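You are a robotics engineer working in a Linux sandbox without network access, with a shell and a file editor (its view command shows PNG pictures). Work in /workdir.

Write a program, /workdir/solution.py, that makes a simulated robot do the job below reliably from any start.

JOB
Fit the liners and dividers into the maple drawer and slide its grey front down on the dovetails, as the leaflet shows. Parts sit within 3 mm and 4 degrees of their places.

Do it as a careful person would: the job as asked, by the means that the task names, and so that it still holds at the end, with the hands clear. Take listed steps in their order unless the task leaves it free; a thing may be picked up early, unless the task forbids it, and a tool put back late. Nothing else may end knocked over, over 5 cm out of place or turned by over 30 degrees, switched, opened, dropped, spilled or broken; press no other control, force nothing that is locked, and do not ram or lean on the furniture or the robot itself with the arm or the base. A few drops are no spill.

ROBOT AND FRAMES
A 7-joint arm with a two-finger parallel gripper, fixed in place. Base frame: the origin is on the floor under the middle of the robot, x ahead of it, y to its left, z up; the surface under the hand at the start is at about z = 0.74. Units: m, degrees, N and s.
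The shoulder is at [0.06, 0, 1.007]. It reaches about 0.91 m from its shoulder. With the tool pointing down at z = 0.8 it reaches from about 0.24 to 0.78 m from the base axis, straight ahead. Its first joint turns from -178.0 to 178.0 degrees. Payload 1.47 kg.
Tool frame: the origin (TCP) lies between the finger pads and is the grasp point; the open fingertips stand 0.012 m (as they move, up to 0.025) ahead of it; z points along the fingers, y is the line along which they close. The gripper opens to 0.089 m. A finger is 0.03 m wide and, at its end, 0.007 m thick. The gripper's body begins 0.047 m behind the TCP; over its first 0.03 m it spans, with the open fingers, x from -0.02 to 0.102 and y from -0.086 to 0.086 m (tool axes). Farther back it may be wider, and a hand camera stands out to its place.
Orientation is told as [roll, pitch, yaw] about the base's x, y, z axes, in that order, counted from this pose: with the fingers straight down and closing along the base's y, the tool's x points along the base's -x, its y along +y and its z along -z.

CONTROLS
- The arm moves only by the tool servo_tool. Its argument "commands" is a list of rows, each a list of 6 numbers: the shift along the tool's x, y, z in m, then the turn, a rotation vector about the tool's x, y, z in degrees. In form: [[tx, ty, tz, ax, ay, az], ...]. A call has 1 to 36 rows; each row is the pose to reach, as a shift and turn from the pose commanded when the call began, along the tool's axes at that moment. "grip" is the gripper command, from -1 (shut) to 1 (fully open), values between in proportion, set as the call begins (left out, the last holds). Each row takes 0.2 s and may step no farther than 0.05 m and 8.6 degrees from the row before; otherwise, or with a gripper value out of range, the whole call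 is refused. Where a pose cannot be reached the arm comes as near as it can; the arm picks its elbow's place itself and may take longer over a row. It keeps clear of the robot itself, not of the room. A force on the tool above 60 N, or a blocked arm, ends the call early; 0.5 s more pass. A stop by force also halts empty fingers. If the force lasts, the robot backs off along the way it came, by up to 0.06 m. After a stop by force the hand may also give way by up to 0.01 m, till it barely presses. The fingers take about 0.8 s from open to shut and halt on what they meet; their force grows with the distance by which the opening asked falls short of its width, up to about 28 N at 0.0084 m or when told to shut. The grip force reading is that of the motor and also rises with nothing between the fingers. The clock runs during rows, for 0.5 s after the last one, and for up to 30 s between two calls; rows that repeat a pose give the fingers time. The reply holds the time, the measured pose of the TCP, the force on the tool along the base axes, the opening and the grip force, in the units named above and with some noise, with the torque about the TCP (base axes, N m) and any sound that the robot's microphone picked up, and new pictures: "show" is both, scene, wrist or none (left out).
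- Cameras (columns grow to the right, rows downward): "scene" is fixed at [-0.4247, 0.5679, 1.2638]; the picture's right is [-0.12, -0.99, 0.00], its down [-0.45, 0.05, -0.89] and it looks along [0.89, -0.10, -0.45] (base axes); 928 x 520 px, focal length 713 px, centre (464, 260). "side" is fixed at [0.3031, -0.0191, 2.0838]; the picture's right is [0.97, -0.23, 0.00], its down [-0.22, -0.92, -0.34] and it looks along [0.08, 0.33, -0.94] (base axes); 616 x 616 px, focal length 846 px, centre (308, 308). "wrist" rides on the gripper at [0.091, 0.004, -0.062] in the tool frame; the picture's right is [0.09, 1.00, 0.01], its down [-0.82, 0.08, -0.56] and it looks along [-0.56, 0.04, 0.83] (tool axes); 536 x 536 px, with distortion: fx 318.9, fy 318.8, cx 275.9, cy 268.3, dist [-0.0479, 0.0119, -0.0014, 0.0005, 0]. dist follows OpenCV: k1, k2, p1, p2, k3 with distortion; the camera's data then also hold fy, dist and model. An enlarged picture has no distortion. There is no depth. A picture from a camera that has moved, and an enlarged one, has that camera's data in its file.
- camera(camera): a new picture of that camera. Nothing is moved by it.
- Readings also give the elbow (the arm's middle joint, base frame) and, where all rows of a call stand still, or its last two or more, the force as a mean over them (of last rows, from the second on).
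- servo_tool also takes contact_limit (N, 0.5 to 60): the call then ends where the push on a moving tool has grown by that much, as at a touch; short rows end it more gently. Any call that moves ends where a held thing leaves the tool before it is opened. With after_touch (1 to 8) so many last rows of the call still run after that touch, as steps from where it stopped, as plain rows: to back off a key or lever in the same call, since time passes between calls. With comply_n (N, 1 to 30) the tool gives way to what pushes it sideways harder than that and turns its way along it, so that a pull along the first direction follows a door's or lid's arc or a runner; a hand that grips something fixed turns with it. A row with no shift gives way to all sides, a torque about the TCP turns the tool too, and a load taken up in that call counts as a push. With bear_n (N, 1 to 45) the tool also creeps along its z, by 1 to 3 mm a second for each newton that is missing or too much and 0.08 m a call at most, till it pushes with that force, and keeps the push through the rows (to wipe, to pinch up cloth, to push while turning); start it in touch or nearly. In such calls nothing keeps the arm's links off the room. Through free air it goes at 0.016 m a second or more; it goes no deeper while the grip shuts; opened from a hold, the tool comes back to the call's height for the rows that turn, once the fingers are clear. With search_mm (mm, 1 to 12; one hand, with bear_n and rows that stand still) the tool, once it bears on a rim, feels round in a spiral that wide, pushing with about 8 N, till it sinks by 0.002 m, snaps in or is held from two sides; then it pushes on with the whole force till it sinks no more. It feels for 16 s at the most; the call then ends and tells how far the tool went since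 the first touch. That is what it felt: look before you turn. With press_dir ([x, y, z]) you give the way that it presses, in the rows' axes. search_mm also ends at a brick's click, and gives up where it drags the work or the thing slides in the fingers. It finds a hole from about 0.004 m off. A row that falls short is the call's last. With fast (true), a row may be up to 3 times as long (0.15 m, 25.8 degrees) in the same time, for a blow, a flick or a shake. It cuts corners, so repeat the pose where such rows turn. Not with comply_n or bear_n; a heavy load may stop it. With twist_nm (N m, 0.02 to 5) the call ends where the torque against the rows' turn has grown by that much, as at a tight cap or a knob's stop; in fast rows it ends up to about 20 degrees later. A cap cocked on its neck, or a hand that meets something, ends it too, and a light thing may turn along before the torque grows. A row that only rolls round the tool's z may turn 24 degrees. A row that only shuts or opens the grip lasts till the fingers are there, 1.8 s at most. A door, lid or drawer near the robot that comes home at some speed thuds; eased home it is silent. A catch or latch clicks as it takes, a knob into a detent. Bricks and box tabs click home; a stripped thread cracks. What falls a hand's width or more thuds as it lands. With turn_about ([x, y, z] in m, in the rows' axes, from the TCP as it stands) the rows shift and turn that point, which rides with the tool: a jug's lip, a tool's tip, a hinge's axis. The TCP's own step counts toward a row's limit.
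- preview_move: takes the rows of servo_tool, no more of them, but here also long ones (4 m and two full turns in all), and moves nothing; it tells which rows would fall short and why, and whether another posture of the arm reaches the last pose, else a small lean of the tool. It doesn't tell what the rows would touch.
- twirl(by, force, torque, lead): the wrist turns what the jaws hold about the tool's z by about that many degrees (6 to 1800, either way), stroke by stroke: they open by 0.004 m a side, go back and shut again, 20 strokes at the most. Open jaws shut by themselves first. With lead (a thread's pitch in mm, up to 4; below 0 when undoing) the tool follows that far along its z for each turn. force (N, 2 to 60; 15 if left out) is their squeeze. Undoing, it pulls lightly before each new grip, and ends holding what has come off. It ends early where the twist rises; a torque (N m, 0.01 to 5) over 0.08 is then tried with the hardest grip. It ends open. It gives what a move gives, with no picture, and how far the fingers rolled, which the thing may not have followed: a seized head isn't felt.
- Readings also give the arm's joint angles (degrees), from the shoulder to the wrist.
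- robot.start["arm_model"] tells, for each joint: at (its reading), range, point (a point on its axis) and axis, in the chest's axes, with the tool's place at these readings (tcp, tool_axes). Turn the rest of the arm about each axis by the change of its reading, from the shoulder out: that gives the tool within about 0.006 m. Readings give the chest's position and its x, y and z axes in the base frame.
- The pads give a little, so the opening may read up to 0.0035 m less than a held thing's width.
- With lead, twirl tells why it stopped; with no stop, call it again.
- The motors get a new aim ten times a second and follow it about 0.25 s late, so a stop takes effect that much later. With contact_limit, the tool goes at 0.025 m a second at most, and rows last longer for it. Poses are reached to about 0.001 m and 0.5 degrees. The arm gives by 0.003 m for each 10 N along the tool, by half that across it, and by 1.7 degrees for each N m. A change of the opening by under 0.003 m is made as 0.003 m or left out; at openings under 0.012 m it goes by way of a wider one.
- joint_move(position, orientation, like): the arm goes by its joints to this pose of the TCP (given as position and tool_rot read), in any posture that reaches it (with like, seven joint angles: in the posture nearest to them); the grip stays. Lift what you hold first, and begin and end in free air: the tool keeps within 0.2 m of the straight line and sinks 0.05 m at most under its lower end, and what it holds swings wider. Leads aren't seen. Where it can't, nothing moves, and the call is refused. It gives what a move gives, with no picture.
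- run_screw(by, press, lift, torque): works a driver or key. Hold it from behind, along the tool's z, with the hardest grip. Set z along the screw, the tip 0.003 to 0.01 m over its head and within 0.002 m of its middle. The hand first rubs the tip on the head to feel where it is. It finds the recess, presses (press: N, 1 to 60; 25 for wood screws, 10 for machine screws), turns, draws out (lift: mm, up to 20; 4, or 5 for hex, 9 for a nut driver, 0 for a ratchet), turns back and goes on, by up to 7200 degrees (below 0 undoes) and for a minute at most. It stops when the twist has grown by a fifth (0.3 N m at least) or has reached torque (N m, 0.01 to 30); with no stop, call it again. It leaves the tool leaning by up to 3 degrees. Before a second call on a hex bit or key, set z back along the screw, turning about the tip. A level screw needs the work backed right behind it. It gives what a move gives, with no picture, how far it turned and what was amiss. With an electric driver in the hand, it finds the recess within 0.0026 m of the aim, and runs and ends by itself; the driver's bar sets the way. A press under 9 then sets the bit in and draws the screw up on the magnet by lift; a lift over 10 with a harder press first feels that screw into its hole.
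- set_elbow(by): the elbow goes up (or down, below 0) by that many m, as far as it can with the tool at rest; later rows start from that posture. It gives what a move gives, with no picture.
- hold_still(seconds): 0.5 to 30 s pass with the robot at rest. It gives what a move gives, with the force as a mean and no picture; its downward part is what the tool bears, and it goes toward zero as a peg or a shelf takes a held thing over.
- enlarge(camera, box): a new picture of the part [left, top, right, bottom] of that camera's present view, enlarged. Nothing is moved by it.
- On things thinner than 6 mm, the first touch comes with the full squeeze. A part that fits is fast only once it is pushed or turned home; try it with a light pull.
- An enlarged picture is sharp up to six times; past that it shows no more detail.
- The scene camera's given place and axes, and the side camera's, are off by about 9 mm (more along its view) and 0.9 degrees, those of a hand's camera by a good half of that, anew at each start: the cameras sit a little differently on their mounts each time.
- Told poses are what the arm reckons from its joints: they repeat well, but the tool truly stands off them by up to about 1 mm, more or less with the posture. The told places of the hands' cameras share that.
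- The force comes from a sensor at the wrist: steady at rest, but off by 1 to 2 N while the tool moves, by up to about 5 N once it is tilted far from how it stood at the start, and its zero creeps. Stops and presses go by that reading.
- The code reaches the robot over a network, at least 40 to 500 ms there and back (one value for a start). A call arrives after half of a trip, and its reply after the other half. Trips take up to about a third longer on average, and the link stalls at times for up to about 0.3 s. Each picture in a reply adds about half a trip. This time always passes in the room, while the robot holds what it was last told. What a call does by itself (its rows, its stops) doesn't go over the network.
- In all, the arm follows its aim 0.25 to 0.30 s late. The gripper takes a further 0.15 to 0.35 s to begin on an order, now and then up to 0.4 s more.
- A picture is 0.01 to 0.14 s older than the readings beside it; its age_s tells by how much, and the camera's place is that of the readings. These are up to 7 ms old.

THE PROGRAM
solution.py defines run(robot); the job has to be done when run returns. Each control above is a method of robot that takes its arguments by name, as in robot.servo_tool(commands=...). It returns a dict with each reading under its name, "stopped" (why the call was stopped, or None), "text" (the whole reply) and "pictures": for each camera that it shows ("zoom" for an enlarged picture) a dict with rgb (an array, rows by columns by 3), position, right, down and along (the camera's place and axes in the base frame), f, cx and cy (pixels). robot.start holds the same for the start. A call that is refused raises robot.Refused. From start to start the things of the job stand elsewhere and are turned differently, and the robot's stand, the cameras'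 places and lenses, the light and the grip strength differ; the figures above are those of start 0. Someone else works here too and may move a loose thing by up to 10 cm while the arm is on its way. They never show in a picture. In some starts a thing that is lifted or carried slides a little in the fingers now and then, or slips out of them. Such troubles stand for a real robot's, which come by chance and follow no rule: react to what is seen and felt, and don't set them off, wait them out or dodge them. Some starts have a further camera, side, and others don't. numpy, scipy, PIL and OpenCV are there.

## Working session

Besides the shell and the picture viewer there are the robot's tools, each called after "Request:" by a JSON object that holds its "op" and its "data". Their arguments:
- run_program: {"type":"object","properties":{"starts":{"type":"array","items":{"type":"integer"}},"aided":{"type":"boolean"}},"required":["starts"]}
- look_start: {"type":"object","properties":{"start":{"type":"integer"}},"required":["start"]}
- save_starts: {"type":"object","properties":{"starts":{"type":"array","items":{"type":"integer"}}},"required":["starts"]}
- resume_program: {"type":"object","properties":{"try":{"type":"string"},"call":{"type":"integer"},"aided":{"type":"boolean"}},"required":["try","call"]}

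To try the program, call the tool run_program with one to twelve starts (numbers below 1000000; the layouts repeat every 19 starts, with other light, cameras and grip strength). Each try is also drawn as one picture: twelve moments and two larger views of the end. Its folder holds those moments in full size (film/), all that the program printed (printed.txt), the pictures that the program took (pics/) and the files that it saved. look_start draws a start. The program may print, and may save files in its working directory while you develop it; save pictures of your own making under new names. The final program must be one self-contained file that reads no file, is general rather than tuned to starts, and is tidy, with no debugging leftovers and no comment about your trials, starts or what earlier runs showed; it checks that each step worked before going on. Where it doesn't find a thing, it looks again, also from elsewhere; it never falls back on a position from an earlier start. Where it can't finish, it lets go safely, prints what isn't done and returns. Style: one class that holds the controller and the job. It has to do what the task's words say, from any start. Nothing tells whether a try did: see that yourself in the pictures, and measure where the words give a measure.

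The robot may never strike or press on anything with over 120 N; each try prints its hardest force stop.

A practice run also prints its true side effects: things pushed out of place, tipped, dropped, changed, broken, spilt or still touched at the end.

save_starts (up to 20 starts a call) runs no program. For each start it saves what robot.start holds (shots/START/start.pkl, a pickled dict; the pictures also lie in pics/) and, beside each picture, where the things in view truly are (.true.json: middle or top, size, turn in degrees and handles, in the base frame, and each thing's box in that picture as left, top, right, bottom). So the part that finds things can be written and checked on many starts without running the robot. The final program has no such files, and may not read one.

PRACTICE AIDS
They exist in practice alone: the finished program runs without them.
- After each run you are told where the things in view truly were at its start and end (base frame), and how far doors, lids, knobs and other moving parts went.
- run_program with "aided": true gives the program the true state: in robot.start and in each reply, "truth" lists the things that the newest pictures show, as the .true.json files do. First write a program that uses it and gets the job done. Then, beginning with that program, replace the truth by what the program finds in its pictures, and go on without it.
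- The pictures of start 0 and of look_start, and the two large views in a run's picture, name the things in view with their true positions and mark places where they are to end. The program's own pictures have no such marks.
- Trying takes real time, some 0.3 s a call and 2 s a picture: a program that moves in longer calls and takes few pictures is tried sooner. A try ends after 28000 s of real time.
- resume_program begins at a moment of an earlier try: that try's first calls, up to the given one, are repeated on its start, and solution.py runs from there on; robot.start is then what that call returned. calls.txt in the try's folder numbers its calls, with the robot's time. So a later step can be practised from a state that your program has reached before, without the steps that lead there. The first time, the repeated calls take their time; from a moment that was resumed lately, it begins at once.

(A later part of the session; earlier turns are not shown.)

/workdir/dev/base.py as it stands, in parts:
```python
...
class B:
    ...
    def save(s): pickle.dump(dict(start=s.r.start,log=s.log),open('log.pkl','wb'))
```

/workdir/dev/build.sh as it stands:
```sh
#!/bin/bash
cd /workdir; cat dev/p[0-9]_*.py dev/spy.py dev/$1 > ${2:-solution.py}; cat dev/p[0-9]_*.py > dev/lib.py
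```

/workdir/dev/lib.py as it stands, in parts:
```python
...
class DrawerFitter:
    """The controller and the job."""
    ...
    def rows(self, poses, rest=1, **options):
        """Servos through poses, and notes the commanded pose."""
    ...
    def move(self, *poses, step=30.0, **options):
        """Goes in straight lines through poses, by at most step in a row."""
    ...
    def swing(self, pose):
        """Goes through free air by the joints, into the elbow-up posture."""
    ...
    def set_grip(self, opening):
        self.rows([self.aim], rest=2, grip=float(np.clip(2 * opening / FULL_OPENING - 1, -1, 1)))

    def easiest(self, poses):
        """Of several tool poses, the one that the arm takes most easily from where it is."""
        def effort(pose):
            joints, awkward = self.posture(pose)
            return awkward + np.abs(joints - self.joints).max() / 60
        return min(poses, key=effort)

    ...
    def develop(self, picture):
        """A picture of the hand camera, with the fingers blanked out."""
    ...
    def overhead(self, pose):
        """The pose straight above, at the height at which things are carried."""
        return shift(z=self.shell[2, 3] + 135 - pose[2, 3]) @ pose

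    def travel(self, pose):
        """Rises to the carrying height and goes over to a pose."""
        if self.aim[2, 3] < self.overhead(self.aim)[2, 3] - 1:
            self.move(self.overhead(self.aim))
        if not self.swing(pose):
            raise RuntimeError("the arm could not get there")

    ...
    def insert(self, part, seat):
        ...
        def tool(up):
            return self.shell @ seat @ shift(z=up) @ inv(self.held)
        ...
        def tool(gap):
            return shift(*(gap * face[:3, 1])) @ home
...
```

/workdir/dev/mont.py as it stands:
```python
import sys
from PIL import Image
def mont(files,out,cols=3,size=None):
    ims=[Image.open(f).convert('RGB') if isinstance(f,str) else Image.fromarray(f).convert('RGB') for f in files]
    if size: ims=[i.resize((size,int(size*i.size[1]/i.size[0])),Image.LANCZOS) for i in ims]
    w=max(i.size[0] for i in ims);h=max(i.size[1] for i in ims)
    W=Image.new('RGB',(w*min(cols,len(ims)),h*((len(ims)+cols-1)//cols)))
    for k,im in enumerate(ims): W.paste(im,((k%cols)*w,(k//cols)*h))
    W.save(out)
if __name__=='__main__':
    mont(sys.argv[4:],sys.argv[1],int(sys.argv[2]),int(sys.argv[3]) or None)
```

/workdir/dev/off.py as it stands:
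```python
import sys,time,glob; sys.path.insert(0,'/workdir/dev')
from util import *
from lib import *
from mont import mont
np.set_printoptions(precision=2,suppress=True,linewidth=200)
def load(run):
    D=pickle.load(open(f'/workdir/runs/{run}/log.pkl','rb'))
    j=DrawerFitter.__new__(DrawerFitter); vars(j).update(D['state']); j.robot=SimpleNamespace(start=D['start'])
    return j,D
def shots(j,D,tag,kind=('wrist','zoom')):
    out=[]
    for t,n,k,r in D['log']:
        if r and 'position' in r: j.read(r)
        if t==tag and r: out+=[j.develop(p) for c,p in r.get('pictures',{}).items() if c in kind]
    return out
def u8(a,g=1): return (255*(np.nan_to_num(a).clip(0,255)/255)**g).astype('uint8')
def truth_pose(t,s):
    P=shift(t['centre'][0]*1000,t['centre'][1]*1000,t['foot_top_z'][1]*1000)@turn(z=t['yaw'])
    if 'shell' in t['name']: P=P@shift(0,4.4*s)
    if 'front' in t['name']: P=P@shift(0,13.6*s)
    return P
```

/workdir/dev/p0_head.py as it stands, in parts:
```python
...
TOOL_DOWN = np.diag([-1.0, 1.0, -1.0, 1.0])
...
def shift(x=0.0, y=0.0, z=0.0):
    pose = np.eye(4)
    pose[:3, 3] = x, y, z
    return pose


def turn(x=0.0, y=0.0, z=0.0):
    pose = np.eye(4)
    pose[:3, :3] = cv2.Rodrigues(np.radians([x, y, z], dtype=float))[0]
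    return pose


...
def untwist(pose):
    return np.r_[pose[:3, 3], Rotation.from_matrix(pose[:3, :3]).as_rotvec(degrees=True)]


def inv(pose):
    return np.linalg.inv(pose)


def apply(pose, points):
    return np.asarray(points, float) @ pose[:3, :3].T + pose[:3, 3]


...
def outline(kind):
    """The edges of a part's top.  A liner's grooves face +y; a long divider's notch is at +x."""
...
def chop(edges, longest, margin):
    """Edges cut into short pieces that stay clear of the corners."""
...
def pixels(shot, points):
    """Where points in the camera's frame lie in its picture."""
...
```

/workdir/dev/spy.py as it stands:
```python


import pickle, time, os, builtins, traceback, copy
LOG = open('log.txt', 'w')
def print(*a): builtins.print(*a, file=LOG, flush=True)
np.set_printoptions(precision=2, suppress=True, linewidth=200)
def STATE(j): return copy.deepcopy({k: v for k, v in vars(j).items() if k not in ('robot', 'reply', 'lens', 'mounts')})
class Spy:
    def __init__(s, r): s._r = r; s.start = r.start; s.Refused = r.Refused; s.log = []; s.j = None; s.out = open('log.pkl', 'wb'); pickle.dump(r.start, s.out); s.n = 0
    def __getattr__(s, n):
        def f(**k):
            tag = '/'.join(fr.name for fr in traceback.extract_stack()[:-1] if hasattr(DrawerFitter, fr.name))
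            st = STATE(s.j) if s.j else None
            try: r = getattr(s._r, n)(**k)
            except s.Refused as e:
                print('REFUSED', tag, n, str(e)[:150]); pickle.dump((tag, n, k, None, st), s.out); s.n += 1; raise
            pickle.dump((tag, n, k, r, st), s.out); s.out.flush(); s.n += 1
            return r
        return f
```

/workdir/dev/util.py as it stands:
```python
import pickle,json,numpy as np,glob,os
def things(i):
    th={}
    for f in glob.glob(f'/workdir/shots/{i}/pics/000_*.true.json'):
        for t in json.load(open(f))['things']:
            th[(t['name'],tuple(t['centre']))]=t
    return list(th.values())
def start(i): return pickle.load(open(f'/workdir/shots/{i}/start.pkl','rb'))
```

Request:
{"op": "run_program", "data": {"starts": [11,13,16]}}

```text
start 11: the program ran to its end; ended at 142 s after 70 calls; force stops 0; side effects: w side liner1 is still touched; picture: runs/009_start11/film.png
truly, at the start (base frame, m): open drawer shell middle [0.348, 0.308, 0.76], turned -46.0 degrees; grey drawer front middle [0.179, 0.591, 0.784], turned -143.0 degrees; side liner middle [0.281, 0.458, 0.759], turned 37.0 degrees; end liner middle [0.259, 0.487, 0.759], turned -143.0 degrees; side liner middle [0.531, 0.132, 0.759], turned -143.0 degrees; end liner middle [0.508, 0.162, 0.759], turned -143.0 degrees; long divider middle [0.236, 0.517, 0.759], turned 37.0 degrees; long divider middle [0.575, 0.074, 0.759], turned 37.0 degrees; long divider middle [0.553, 0.103, 0.759], turned 37.0 degrees; cross divider middle [0.214, 0.546, 0.759], turned -143.0 degrees; short divider middle [0.515, -0.03, 0.759], turned 37.0 degrees; short divider middle [0.573, 0.013, 0.759], turned 37.0 degrees; short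 divider middle [0.635, 0.061, 0.759], turned 37.0 degrees; short divider middle [0.698, 0.109, 0.759], turned 37.0 degrees; drawer leaflet middle [0.583, 0.457, 0.863], turned -52.0 degrees
truly, at the end (base frame, m): open drawer shell middle [0.348, 0.308, 0.76], turned -46.0 degrees; grey drawer front middle [0.179, 0.591, 0.784], turned -143.0 degrees; side liner middle [0.281, 0.458, 0.759], turned 37.0 degrees; end liner middle [0.259, 0.487, 0.759], turned -143.0 degrees; side liner middle [0.288, 0.376, 0.763], turned -136.0 degrees; end liner middle [0.508, 0.162, 0.759], turned -143.0 degrees; long divider middle [0.236, 0.517, 0.759], turned 37.0 degrees; long divider middle [0.575, 0.074, 0.759], turned 37.0 degrees; long divider middle [0.553, 0.103, 0.759], turned 37.0 degrees; cross divider middle [0.214, 0.546, 0.759], turned -143.0 degrees; short divider middle [0.515, -0.03, 0.759], turned 37.0 degrees; short divider middle [0.573, 0.013, 0.759], turned 37.0 degrees; short divider middle [0.635, 0.061, 0.759], turned 37.0 degrees; short divider middle [0.698, 0.109, 0.759], turned 37.0 degrees; drawer leaflet middle [0.583, 0.457, 0.863], turned -52.0 degrees

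start 13: the program ran to its end; ended at 222 s after 124 calls; force stops 0; side effects: w side liner1 is still touched; picture: runs/009_start13/film.png
truly, at the start (base frame, m): open drawer shell middle [0.386, 0.232, 0.766], turned -143.0 degrees; grey drawer front middle [0.264, 0.55, 0.792], turned -149.0 degrees; side liner middle [0.576, 0.015, 0.765], turned -149.0 degrees; end liner middle [0.348, 0.395, 0.765], turned 31.0 degrees; side liner middle [0.536, 0.081, 0.765], turned 31.0 degrees; end liner middle [0.308, 0.461, 0.765], turned -149.0 degrees; long divider middle [0.328, 0.428, 0.765], turned 31.0 degrees; long divider middle [0.596, -0.018, 0.765], turned 31.0 degrees; long divider middle [0.556, 0.048, 0.765], turned -149.0 degrees; cross divider middle [0.285, 0.494, 0.765], turned -149.0 degrees; short divider middle [0.515, -0.123, 0.765], turned 31.0 degrees; short divider middle [0.586, -0.081, 0.765], turned 31.0 degrees; short divider middle [0.656, -0.038, 0.765], turned 31.0 degrees; short divider middle [0.727, 0.004, 0.765], turned 31.0 degrees; drawer leaflet middle [0.613, 0.411, 0.868], turned -55.0 degrees
truly, at the end (base frame, m): open drawer shell middle [0.386, 0.232, 0.766], turned -143.0 degrees; grey drawer front middle [0.264, 0.55, 0.792], turned -149.0 degrees; side liner middle [0.574, 0.013, 0.765], turned -149.0 degrees; end liner middle [0.348, 0.395, 0.765], turned 31.0 degrees; side liner middle [0.315, 0.169, 0.795], turned -53.0 degrees; end liner middle [0.308, 0.461, 0.765], turned -149.0 degrees; long divider middle [0.328, 0.428, 0.765], turned 31.0 degrees; long divider middle [0.596, -0.018, 0.765], turned 31.0 degrees; long divider middle [0.556, 0.048, 0.765], turned -149.0 degrees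; cross divider middle [0.285, 0.494, 0.765], turned -149.0 degrees; short divider middle [0.515, -0.123, 0.765], turned 31.0 degrees; short divider middle [0.586, -0.081, 0.765], turned 31.0 degrees; short divider middle [0.656, -0.038, 0.765], turned 31.0 degrees; short divider middle [0.727, 0.004, 0.765], turned 31.0 degrees; drawer leaflet middle [0.613, 0.411, 0.868], turned -55.0 degrees

start 16: the program ran to its end; ended at 230 s after 130 calls; force stops 0; side effects: w side liner1 is still touched; picture: runs/009_start16/film.png
truly, at the start (base frame, m): open drawer shell middle [0.42, -0.03, 0.768], turned 171.0 degrees; grey drawer front middle [0.532, 0.336, 0.794], turned 167.0 degrees; side liner middle [0.408, -0.191, 0.767], turned -13.0 degrees; end liner middle [0.507, 0.196, 0.767], turned 167.0 degrees; side liner middle [0.398, -0.23, 0.767], turned -13.0 degrees; end liner middle [0.38, -0.307, 0.767], turned 167.0 degrees; long divider middle [0.509, 0.238, 0.767], turned -13.0 degrees; long divider middle [0.49, 0.161, 0.767], turned 167.0 degrees; long divider middle [0.389, -0.268, 0.767], turned -13.0 degrees; cross divider middle [0.518, 0.276, 0.767], turned 167.0 degrees; short divider middle [0.246, -0.326, 0.767], turned -13.0 degrees; short divider middle [0.328, -0.346, 0.767], turned -13.0 degrees; short divider middle [0.41, -0.365, 0.767], turned -13.0 degrees; short divider middle [0.492, -0.384, 0.767], turned -13.0 degrees; drawer leaflet middle [0.701, -0.051, 0.869], turned -103.0 degrees
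truly, at the end (base frame, m): open drawer shell middle [0.42, -0.03, 0.768], turned 171.0 degrees; grey drawer front middle [0.532, 0.336, 0.794], turned 167.0 degrees; side liner middle [0.409, -0.192, 0.767], turned -14.0 degrees; end liner middle [0.507, 0.196, 0.767], turned 167.0 degrees; side liner middle [0.323, -0.02, 0.771], turned -99.0 degrees; end liner middle [0.38, -0.307, 0.767], turned 167.0 degrees; long divider middle [0.509, 0.238, 0.767], turned -13.0 degrees; long divider middle [0.49, 0.161, 0.767], turned 167.0 degrees; long divider middle [0.389, -0.268, 0.767], turned -13.0 degrees; cross divider middle [0.518, 0.276, 0.767], turned 167.0 degrees; short divider middle [0.246, -0.326, 0.767], turned -13.0 degrees; short divider middle [0.328, -0.346, 0.767], turned -13.0 degrees; short divider middle [0.41, -0.365, 0.767], turned -13.0 degrees; short divider middle [0.492, -0.384, 0.767], turned -13.0 degrees; drawer leaflet middle [0.701, -0.051, 0.869], turned -103.0 degrees; black lead plug middle [0.339, -0.479, 0.742], turned -109.0 degrees
```

```bash
cd /workdir; for s in 11 13; do grep -v "^  File\|^    " runs/009_start$s/log.txt | cut -c1-200; done; ls runs/009_start13 runs/009_start13/pics | tr '\n' ' '
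```

```text
shell 0.5566665910023576 [349.41 316.77 801.5    0.     0.   133.9 ] 0.918
cal [0.61 0.58 0.53 0.54 0.53 0.53 0.49 0.56] [  0.13  -1.59  -7.04  -0.09   0.41   0.14 350.86 311.05 788.89 133.85   0.96] 689 0.19661064714558146
dovetails [0.07 0.36]
fronts [0.73 0.4  0.24 0.26] table [1.77 1.75 1.79 1.7  1.71 1.67 1.5  1.68 1.7  0.91 0.74 0.97]
handle [-0.98 -1.02 -0.27 -0.26 -0.14 -0.13 -0.3  -0.34]
handle [1.56 1.54 1.32 1.32 1.14 1.25]
call 43 t 73.0
== side liner [0. 0. 0. 0. 0. 0.] from [   7.27 -250.9    -0.16    0.      0.    179.56]
 look [ 0.48  0.07 -0.21  0.    0.    0.05] 1.0
 look [ 0.02 -0.21  0.    0.    0.   -0.05] 1.0
 down True None [-0.07  0.06  0.14  0.    0.    0.01]
 shut 9.2 28.0 [-0.08  0.02  0.19 -0.07  0.07  0.  ] 9.2
 align: held [-0.9  -0.46  4.87  0.    0.29 -0.1 ] 1.0 shell [-0.2  -0.01  0.14  0.    0.    0.05] 1.0 9.2
 align: held [-0.05  0.45 -0.56  0.   -0.15  0.1 ] 1.0 shell [ 0.4   0.18  0.08  0.    0.   -0.03] 0.86 9.2
  probe 1 [ 0.12  0.14  0.1   0.03  0.01 -0.01]
  probe 0 [0.64 0.6  0.46 0.   0.05 0.  ]
  probe -1 [ 0.54  0.58  0.27  0.    0.01 -0.01]
  probe -2 [ 0.14  0.2   0.17 -0.02  0.03  0.  ]
  probe -3 [ 0.09  0.13  0.2  -0.01  0.01  0.  ]
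  probe -5 [ 0.01 -0.04  0.17  0.01 -0.01 -0.01]
  slide False stopped in row 31: the force on the tool changed by as much as was asked; the commanded pose now lies on the row's line, as far along as the tool got
Traceback (most recent call last):
RuntimeError: stuck

shell 0.4869424063193964 [404.94 237.35 801.5    0.     0.   127.03] 0.902
cal [0.52 0.48 0.47 0.5  0.44 0.51 0.45 0.49] [  -1.09   -2.55   -5.38    0.09   -0.16   -0.55  388.03  228.7   796.37 -142.75    1.01] 678 0.16672759203492457
dovetails [ 0.52 -0.  ]
fronts [0.62 0.37 0.28 0.29] table [1.74 1.74 1.65 1.71 1.69 1.65 1.64 1.4  1.62 0.92 0.68 1.01]
handle [-0.07 -0.03 -0.05 -0.07  0.01  0.04 -0.56 -0.6 ]
handle [1.   0.96 1.21 1.26]
call 43 t 72.1
== side liner [0. 0. 0. 0. 0. 0.] from [  24.58 -279.34    0.36    0.      0.    179.87]
 look [ 0.4   0.13 -0.31  0.    0.    0.01] 1.0
 look [-0.12 -0.12  0.19  0.    0.   -0.04] 1.0
 down True None [ 0.05  0.48 -0.16 -0.1   0.03  0.  ]
 shut 9.700000000000001 27.7 [ 0.03  0.46 -0.06 -0.08  0.03  0.  ] 9.700000000000001
 align: held [ 0.    0.05 -3.54  0.   -0.27  0.18] 0.43 shell [-0.37 -0.36  0.25  0.    0.   -0.  ] 0.99 0.0
 align: held [-0.47 -0.58 -0.29  0.   -0.3  -0.55] 0.43 shell [ 0.53 -0.43 -0.14  0.    0.    0.06] 0.87 0.0
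  probe 1 [-0.01 -0.04 -0.02 -0.01 -0.05  0.  ]
  probe 0 [ 0.03  0.03 -0.03  0.    0.01  0.  ]
  probe -1 [ 0.04  0.06 -0.12  0.03 -0.06  0.  ]
  probe -2 [ 0.13  0.06 -0.06 -0.01  0.    0.  ]
  probe -3 [ 0.08  0.1  -0.08  0.01 -0.03  0.01]
  probe -5 [ 0.12  0.05 -0.1   0.03  0.01  0.01]
  slide True None
  floor 2 [ 0.04  0.04 -0.17  0.01 -0.01  0.  ]
  floor 1 [ 0.06 -0.06 -0.19 -0.01 -0.01  0.  ]
  floor 0 [ 0.03 -0.09 -0.18  0.01 -0.05  0.  ]
  floor -1 [ 0.05 -0.1  -0.15  0.01 -0.02  0.  ]
  floor -2 [ 0.06 -0.08 -0.18  0.02  0.01  0.  ]
  floor -3 [ 0.08 -0.06 -0.21  0.02  0.02  0.01]
  floor -4 [ 0.03 -0.08 -0.21  0.04 -0.01  0.02]
  push 2 [ 0.15 -0.03 -0.07]
  push 1 [ 0.14 -0.02 -0.14]
  push 0 [ 0.22  0.02 -0.11]
  push -1 [ 0.19 -0.03 -0.17]
  push -2 [ 0.13 -0.01 -0.19]
  push -3 [ 0.09 -0.05 -0.2 ]
inspect [-0.09  0.81  0.    0.    0.   -0.1 ] 0.996
call 103 t 188.9
== side liner [0. 0. 0. 0. 0. 0.] from [  24.83 -201.82    0.14    0.      0.     -0.13]
 look [-0.44 -0.33 -0.22  0.    0.    0.01] 1.0
 look [-0.22  0.04  0.03  0.    0.   -0.01] 1.0
 down True None [-0.22  0.21 -0.2   0.   -0.02 -0.01]
 shut 9.700000000000001 28.1 [-0.22  0.36  0.01 -0.06 -0.02  0.  ] 9.700000000000001
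 align: held [ 0.   -0.41 -1.09  0.   -0.03  0.09] 0.73 shell [-0.34 -0.39 -0.34  0.    0.    0.06] 1.0 9.700000000000001
 align: held [ 3.22 -1.12  1.12 -0.   -5.86  0.91] 0.92 shell [ 0.87 -0.54  0.18  0.    0.    0.18] 0.87 9.700000000000001
  probe 1 [ 0.51 -0.99  2.55 -0.04 -0.04 -0.01]
Traceback (most recent call last):
RuntimeError: blocked

runs/009_start13: calls.txt film film.png log.pkl log.txt pics printed.txt solution.py  runs/009_start13/pics: 000_scene.json 000_scene.png 000_side.json 000_side.png 000_wrist.json 000_wrist.png 004_wrist.json 004_wrist.png 006_wrist.json 006_wrist.png 009_wrist.json 009_wrist.png 012_wrist.json 012_wrist.png 014_wrist.json 014_wrist.png 017_wrist.json 017_wrist.png 019_wrist.json 019_wrist.png 022_wrist.json 022_wrist.png 024_wrist.json 024_wrist.png 027_wrist.json 027_wrist.png 028_zoom.json 028_zoom.png 030_wrist.json 030_wrist.png 031_zoom.json 031_zoom.png 034_wrist.json 034_wrist.png 035_zoom.json 035_zoom.png 037_wrist.json 037_wrist.png 038_zoom.json 038_zoom.png 041_wrist.json 041_wrist.png 042_zoom.json 042_zoom.png 045_wrist.json 045_wrist.png 046_zoom.json 046_zoom.png 048_wrist.json 048_wrist.png 049_zoom.json 049_zoom.png 052_wrist.json 052_wrist.png 053_zoom.json 053_zoom.png 057_wrist.json 057_wrist.png 059_wrist.json 059_wrist.png 072_wrist.json 072_wrist.png 073_zoom.json 073_zoom.png 077_wrist.json 077_wrist.png 078_zoom.json 078_zoom.png 116_wrist.json 116_wrist.png 121_wrist.json 121_wrist.png 122_zoom.json 122_zoom.png 123_zoom.json 123_zoom.png 124_zoom.json 124_zoom.png 125_zoom.json 125_zoom.png 128_wrist.json 128_wrist.png 130_wrist.json 130_wrist.png 141_wrist.json 141_wrist.png 142_zoom.json 142_zoom.png 145_wrist.json 145_wrist.png 146_zoom.json 146_zoom.png 
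```

```bash
cd /workdir; cat >> dev/off.py <<'E'
def load2(run):
    f=open(f'/workdir/runs/{run}/log.pkl','rb'); st=pickle.load(f); L=[]
    while True:
        try: L.append(pickle.load(f))
        except Exception: break
    return st,L
def at(st,L,n):
    """controller as it stood after call n"""
    j=DrawerFitter(SimpleNamespace(start=st)); vars(j).update(L[min(n+1,len(L)-1)][4]); return j
def pic(st,L,n):
    j=at(st,L,n); return j.develop(list(L[n][3]['pictures'].values())[0])
def calls(L,a=0,b=None):
    for n,(t,c,k,r,s) in list(enumerate(L))[a:b]:
        if r and 'position' in r: print(n,t.replace('/rows','').replace('fit/',''),len(k.get('commands',[])),'t',r['time'],'z',round(r['position'][2]*1000,1),'o',round(r['opening']*1000,1),'g',r['grasp_force'],'F',r.get('mean force',r['contact_force']),(r['stopped'] or '')[:90],r.get('sound',''))
        else: print(n,t,c)
E
python - <<'E'
import sys; sys.path.insert(0,'/workdir/dev')
from off import *
st,L=load2('009_start13'); calls(L,51,60); calls(L,111,125)
print([k for k in L[54][3].keys()])
st,L=load2('009_start16'); calls(L,51,60)
E
grep -v "^  File\|^    " runs/009_start16/log.txt | tail -n +7 | grep -v "probe\|push\|floor"
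```

```text
51 pick/set_grip 3 t 109.8 z 792.4 o 9.7 g 27.7 F [0.05, 0.44, -0.15]  
52 pick/feel 4 t 111.3 z 792.4 o 9.7 g 27.6 F [0.03, 0.46, -0.06]  
53 pick/move 7 t 113.3 z 822.6 o 9.7 g 27.6 F [0.0, 0.5, -0.9]  
54 pick/move 5 t 114.5 z 915.5 o 0.0 g 20.6 F [-0.2, 0.4, -0.1] stopped in row 4: the held thing left the tool; the commanded pose is now the measured one 
55 insert/travel/move 2 t 115.6 z 931.3 o 0.0 g 20.3 F [-0.2, 0.5, -0.6]  
56 insert/travel/swing 0 t 118.6 z 930.8 o 0.0 g 20.5 F [-0.1, 0.8, 0.1]  
57 insert/align/snap 2 t 119.7 z 931.0 o 0.0 g 19.8 F [-0.13, 0.43, -0.2]  
58 fit/insert/align/zoom enlarge
59 insert/move 4 t 121.4 z 862.9 o 0.0 g 20.1 F [-0.5, 0.3, -0.2]  
111 pick/set_grip 3 t 205.8 z 791.9 o 9.7 g 28.1 F [-0.18, 0.27, -0.13]  
112 pick/feel 4 t 207.3 z 791.8 o 9.7 g 27.6 F [-0.22, 0.36, 0.01]  
113 pick/move 7 t 209.3 z 821.5 o 9.7 g 28.1 F [-0.2, 0.5, -1.0]  
114 pick/move 5 t 210.9 z 932.4 o 9.7 g 28.3 F [-0.2, 0.3, -1.0]  
115 insert/travel/swing 0 t 213.8 z 931.2 o 9.7 g 27.5 F [-0.3, 0.4, -0.8]  
116 insert/align/snap 2 t 214.8 z 931.3 o 9.7 g 28.2 F [-0.19, 0.33, -0.89]  
117 fit/insert/align/zoom enlarge
118 insert/move 4 t 216.6 z 861.7 o 9.7 g 28.0 F [-0.7, 1.6, 2.4]  
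119 insert/move 2 t 217.8 z 853.0 o 9.7 g 27.6 F [-0.9, 0.4, 0.2]  
120 insert/align/snap 2 t 218.8 z 853.0 o 9.7 g 27.9 F [-0.5, 0.39, -0.05]  
121 fit/insert/align/zoom enlarge
122 insert/feel 4 t 220.6 z 848.2 o 9.7 g 28.0 F [-0.38, 0.51, 1.9]  
123 insert/feel 4 t 222.1 z 848.1 o 9.7 g 27.7 F [0.13, -0.48, 4.45]  
['stopped', 'text', 'time', 'position', 'tool_rot', 'contact_force', 'ft_torque', 'opening', 'grasp_force', 'joint angles', 'elbow', "joints allow a turn about the tool's z of", 'chest position', 'chest axes', 'stopped in row 4', 'pictures']
51 pick/set_grip 3 t 105.6 z 795.2 o 10.1 g 27.8 F [0.15, 0.02, 0.27]  
52 pick/feel 4 t 107.0 z 795.1 o 10.1 g 27.3 F [-0.11, 0.11, 0.56]  
53 pick/move 7 t 108.7 z 824.4 o 0.0 g 20.8 F [-0.1, 0.0, 0.0] stopped in row 7: the held thing left the tool; the commanded pose is now the measured one 
54 pick/move 5 t 110.3 z 934.6 o 0.0 g 21.1 F [0.0, 0.1, 0.0]  
55 insert/travel/swing 0 t 112.4 z 934.5 o 0.0 g 20.5 F [0.2, -0.2, 0.2]  
56 insert/align/snap 2 t 113.5 z 934.5 o 0.0 g 21.0 F [0.16, -0.18, 0.2]  
57 fit/insert/align/zoom enlarge
58 insert/move 4 t 115.1 z 863.3 o 0.0 g 20.9 F [0.0, -0.3, 0.4]  
59 insert/move 2 t 116.2 z 855.6 o 0.0 g 21.3 F [0.2, 0.0, 0.2]  
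call 43 t 68.2
== side liner [0. 0. 0. 0. 0. 0.] from [   0.43 -154.61    0.01    0.      0.     -0.09]
 look [-0.92 -0.75 -0.1   0.    0.    0.11] 1.0
 look [ 0.51  0.17  0.3   0.    0.   -0.05] 1.0
 down True None [0.19 0.07 0.13 0.   0.03 0.01]
 shut 10.1 27.8 [-0.11  0.11  0.56 -0.03 -0.04  0.  ] 10.1
 align: held [ 1.59 -0.64  0.52  0.    0.    0.13] 0.86 shell [ 0.16  0.06  0.31  0.    0.   -0.03] 0.98 0.0
 align: held [-1.87  0.29  3.18  0.   -0.21  0.04] 0.71 shell [-0.32 -0.09  0.04  0.    0.    0.01] 0.91 0.0
  slide True None
inspect [0.27 0.4  0.   0.   0.   0.04] 0.9958677685950413
call 102 t 181.9
== side liner [0. 0. 0. 0. 0. 0.] from [   0.4  -194.46    0.11    0.      0.     -0.02]
 look [-0.43 -0.26 -0.14  0.    0.    0.09] 1.0
 look [ 0.18 -0.2   0.19  0.    0.   -0.02] 1.0
 down True None [-0.23  0.06  0.06 -0.01 -0.03  0.  ]
 shut 10.1 27.7 [-0.16  0.01  0.06 -0.01 -0.06  0.01] 10.1
 align: held [ 0.5  -0.74 -0.6  -0.   -0.12 -0.02] 1.0 shell [-0.05 -0.07 -0.65  0.    0.   -0.09] 0.94 10.1
 align: held [-0.65  0.36  2.28 -0.   -0.15  0.01] 0.86 shell [-0.11 -0.5   0.39  0.    0.    0.13] 0.95 10.1
  slide False stopped in row 4: the force on the tool changed by as much as was asked; the commanded pose now lies on the row's line, as far along as the tool got
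Traceback (most recent call last):
RuntimeError: stuck
```

```bash
cd /workdir; python dev/mont.py pics/m.png 3 400 runs/009_start13/pics/{141_wrist,145_wrist,142_zoom}.png $(ls runs/009_start11/pics/*wrist.png | tail -2) $(ls runs/009_start16/pics/*wrist.png | tail -1); cat runs/009_start13/calls.txt | sed -n 52,58p | cut -c1-200;  python - <<'E'
import sys; sys.path.insert(0,'/workdir/dev')
from off import *
st,L=load2('009_start13'); print(L[54][3]['text'])
E
```

```text
52 109.8 s servo_tool
53 111.3 s servo_tool
54 113.3 s servo_tool
55 114.5 s servo_tool
56 115.6 s servo_tool
57 118.6 s joint_move
58 119.7 s servo_tool
time: 114.5
position: [0.5968, 0.0292, 0.9155]
tool_rot: [0.1, -0.1, -149.0]
contact_force: [-0.2, 0.4, -0.1]
ft_torque: [-0.07, 0.0, 0.0]
opening: 0.0
grasp_force: 20.6
joint angles: [1.4, 15.6, 1.9, 105.9, -0.7, 58.6, -27.4]
elbow: [0.1891, 0.0049, 1.275]
joints allow a turn about the tool's z of: [210.0, -150.0]
chest position: [-0.0, -0.0001, 1.007]
chest axes: [[1.0, 0.0, 0.0001], [0.0, 1.0, 0.0], [-0.0001, 0.0, 1.0]]
stopped in row 4: the held thing left the tool; the commanded pose is now the measured one
```

View /workdir/pics/m.png

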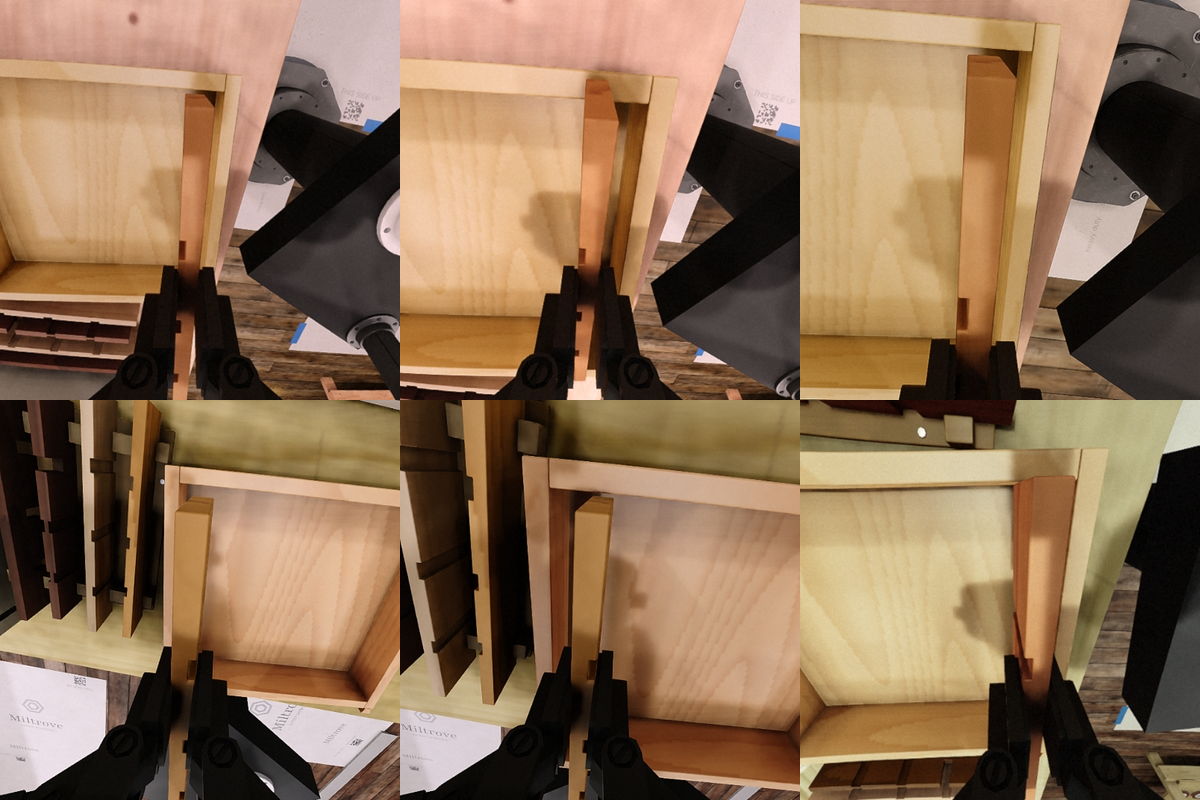

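```bash
cd /workdir; cat >> dev/off.py <<'E'
def draw(j,shot,items,up=1,g=0.8):
    im=u8(shot.image,g); im=cv2.resize(im,None,fx=up,fy=up,interpolation=cv2.INTER_CUBIC)
    for edges,col in items:
        for a,b in chop(edges,2.0,0):
            p=(pixels(shot,apply(inv(shot.told@j.correction),a))+0.5)*up-0.5
            if np.abs(p).max()<5000: cv2.circle(im,tuple(np.round(p*16).astype(int).tolist()),12,col,-1,cv2.LINE_AA,4)
    return im
E
python - <<'E'
import sys; sys.path.insert(0,'/workdir/dev')
from off import *
ims=[]
for r in ('009_start11','009_start16'):
    st,L=load2(r); calls(L,-2); print(L[-1][3]['ft_torque'],L[-1][3]['tool_rot'])
    N=[n for n,l in enumerate(L) if 'align/zoom' in l[0]][-2:]
    for n in N:
        j=at(st,L,n); s=pic(st,L,n); print(untwist(j.held@TOOL_DOWN),untwist(j.mount@j.correction)[:3])
        im=draw(j,s,[(apply(j.tool@j.held,outline('side liner')*j.scale),(255,0,0))],1.5)
        ims.append(im[:,250:550].copy())
mont(ims,'pics/m.png',4)
E
tail -22 runs/009_start16/log.txt | grep probe
```

```text
68 insert/feel 4 t 134.7 z 829.0 o 9.2 g 28.1 F [0.1, 0.03, -0.26]  
69 insert/move 31 t 141.6 z 788.1 o 9.2 g 27.9 F [0.1, 0.3, -0.2] stopped in row 31: the force on the tool changed by as much as was asked; the commanded po 
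[-0.03, 0.0, -0.01] [-0.1, -0.1, -136.0]
[-25.1   -0.46  -1.87  -0.     0.29   0.1 ] [ 87.21   5.25 -63.54]
[-25.04  -0.01  -1.31  -0.     0.13   0.  ] [ 87.21   5.25 -63.54]
128 insert/move 31 t 228.9 z 800.7 o 10.1 g 27.9 F [-0.1, 0.2, -0.8]  
129 insert/move 4 t 230.2 z 799.4 o 10.1 g 27.5 F [0.1, 0.4, 0.4] stopped in row 4: the force on the tool changed by as much as was asked; the commanded pos 
[-0.13, 0.02, 0.01] [-0.1, -0.1, 81.1]
[ -25.5     0.74    3.6    -0.19    0.   -179.98] [ 82.32 -12.6  -49.39]
[ -26.16    0.38    1.32   -0.42   -0.   -179.99] [ 82.32 -12.6  -49.39]
  probe 1 [ 0.15 -0.11  0.04  0.03  0.02  0.  ]
  probe 0 [ 0.18 -0.09  0.04  0.02  0.01  0.  ]
  probe -1 [ 0.16 -0.12  0.11  0.03  0.    0.  ]
  probe -2 [ 0.19  0.    0.16  0.01  0.03 -0.01]
  probe -3 [ 0.13 -0.11  0.13  0.03  0.02 -0.01]
  probe -5 [ 0.19  0.04  0.19  0.    0.03 -0.01]
```

View /workdir/pics/m.png

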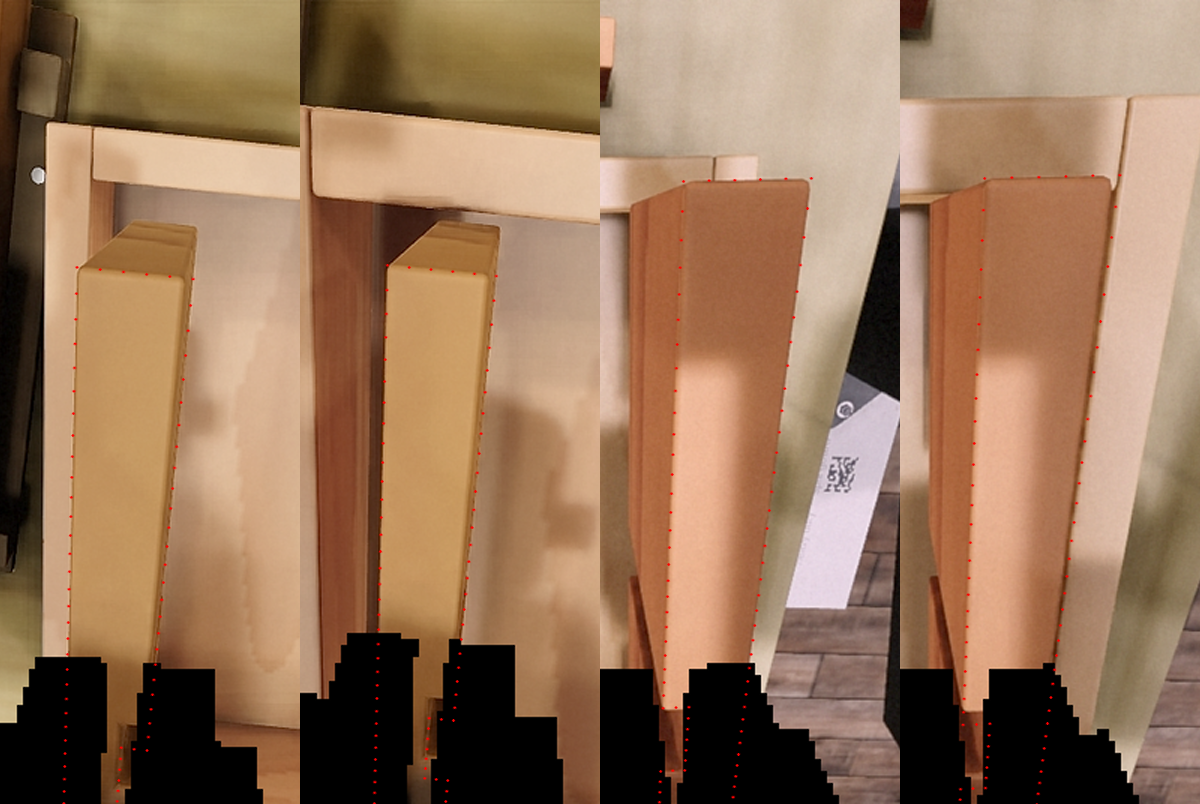

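```bash
cd /workdir; ls runs/009_start13/film; python -c "
from PIL import Image
im=Image.open('runs/009_start13/film.png');print(im.size);w,h=im.size;im.crop((0,int(h*0.55),w,h)).resize((1100,int(1100*h*0.45/w))).save('pics/m.png')"
```

```text
00_0s.png
01_11s.png
02_29s.png
03_52s.png
04_65s.png
05_102s.png
06_115s.png
07_141s.png
08_157s.png
09_176s.png
10_209s.png
11_222s.png
(1280, 1000)
```

View /workdir/pics/m.png

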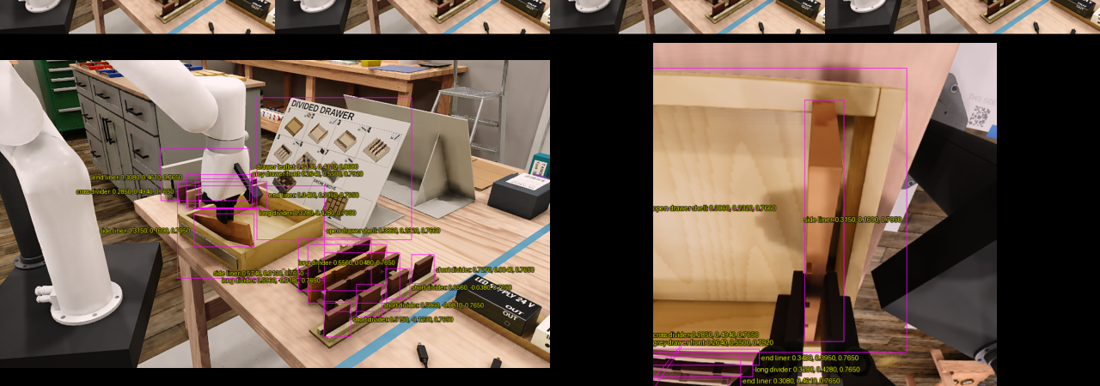

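```bash
cd /workdir; cat > dev/tail_b.py <<'E'
def tp(t, s=1.0):
    P=shift(t['centre'][0]*1000,t['centre'][1]*1000,t['foot_top_z'][1]*1000)@turn(z=t['yaw'])
    if 'shell' in t['name']: P=P@shift(0,4.4*s)
    if 'front' in t['name']: P=P@shift(0,13.6*s)
    return P
def run(robot):
    spy = Spy(robot); j = spy.j = DrawerFitter(spy)
    try:
        T = robot.start['truth']
        j.shell = tp([t for t in T if 'shell' in t['name']][0])
        F = tp([t for t in T if 'drawer front' in t['name']][0])
        j.move(shift(z=max(0, 1100 - j.aim[2, 3])) @ j.aim, grip=-0.6)
        P = [t for t in T if any(w in t['name'] for w in ('liner', 'divider', 'drawer front')) and not 5 < np.linalg.norm((tp(t) - F)[:2, 3]) < 60]
        P = P[1:] + P[:1]
        for k, t in enumerate(P):
            off = 26 * (k % 2) if not any(w in t['name'] for w in ('short', 'front')) else 0
            g = j.easiest([tp(t) @ turn(z=w) @ TOOL_DOWN @ shift(off, 0, -3) for w in (0, 180)])
            out = []
            def note(tag):
                why = j.reply['stopped']; z = j.tool[2, 3] - g[2, 3]
                j.rows([j.aim], show='wrist', rest=0)
                c = [u for u in j.reply['truth'] if u['name'] == t['name']]
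                if not c: out.append(tag + ' unseen'); return j.opening > 3
                u = min(c, key=lambda u: np.linalg.norm(np.array(u['centre'][:2]) * 1000 - j.tool[:2, 3]))
                r = apply(inv(j.tool), np.array(u['centre']) * 1000)
                out.append('%s %.0f,%.0f,h%.0f' % (tag, r[0], r[2], 1000 * (u['foot_top_z'][1] - u['foot_top_z'][0])) + (' LOST at %.0f' % z if j.opening < 3 else ''))
                return j.opening > 3
            j.travel(j.overhead(g)); j.set_grip(28 if 'front' in t['name'] else 18); j.move(shift(z=30) @ g); j.move(g, step=6); j.set_grip(0)
            over = j.overhead(g); over[:2, 3] = j.shell[:2, 3]
            if 'front' in t['name']: over = shift(z=40) @ over
            steps = [('g', lambda: 0), ('up', lambda: j.move(shift(z=30) @ g, step=6)), ('top', lambda: j.move(j.overhead(g), step=15)), ('sw', lambda: j.swing(over)),
                     ('dn', lambda: j.move(shift(z=-20) @ over)), ('bk', lambda: j.travel(j.overhead(g)))]
            for tag, f in steps:
                f()
                if not note(tag): break
            else:
                j.move(shift(z=45) @ g); j.move(g, step=3, contact_limit=12); j.set_grip(28 if 'front' in t['name'] else 18)
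            print(t['name'][:6], off, ' | '.join(out))
    except Exception:
        print(traceback.format_exc()[-600:])
E
dev/build.sh tail_b.py
```

```text
(no output)
```

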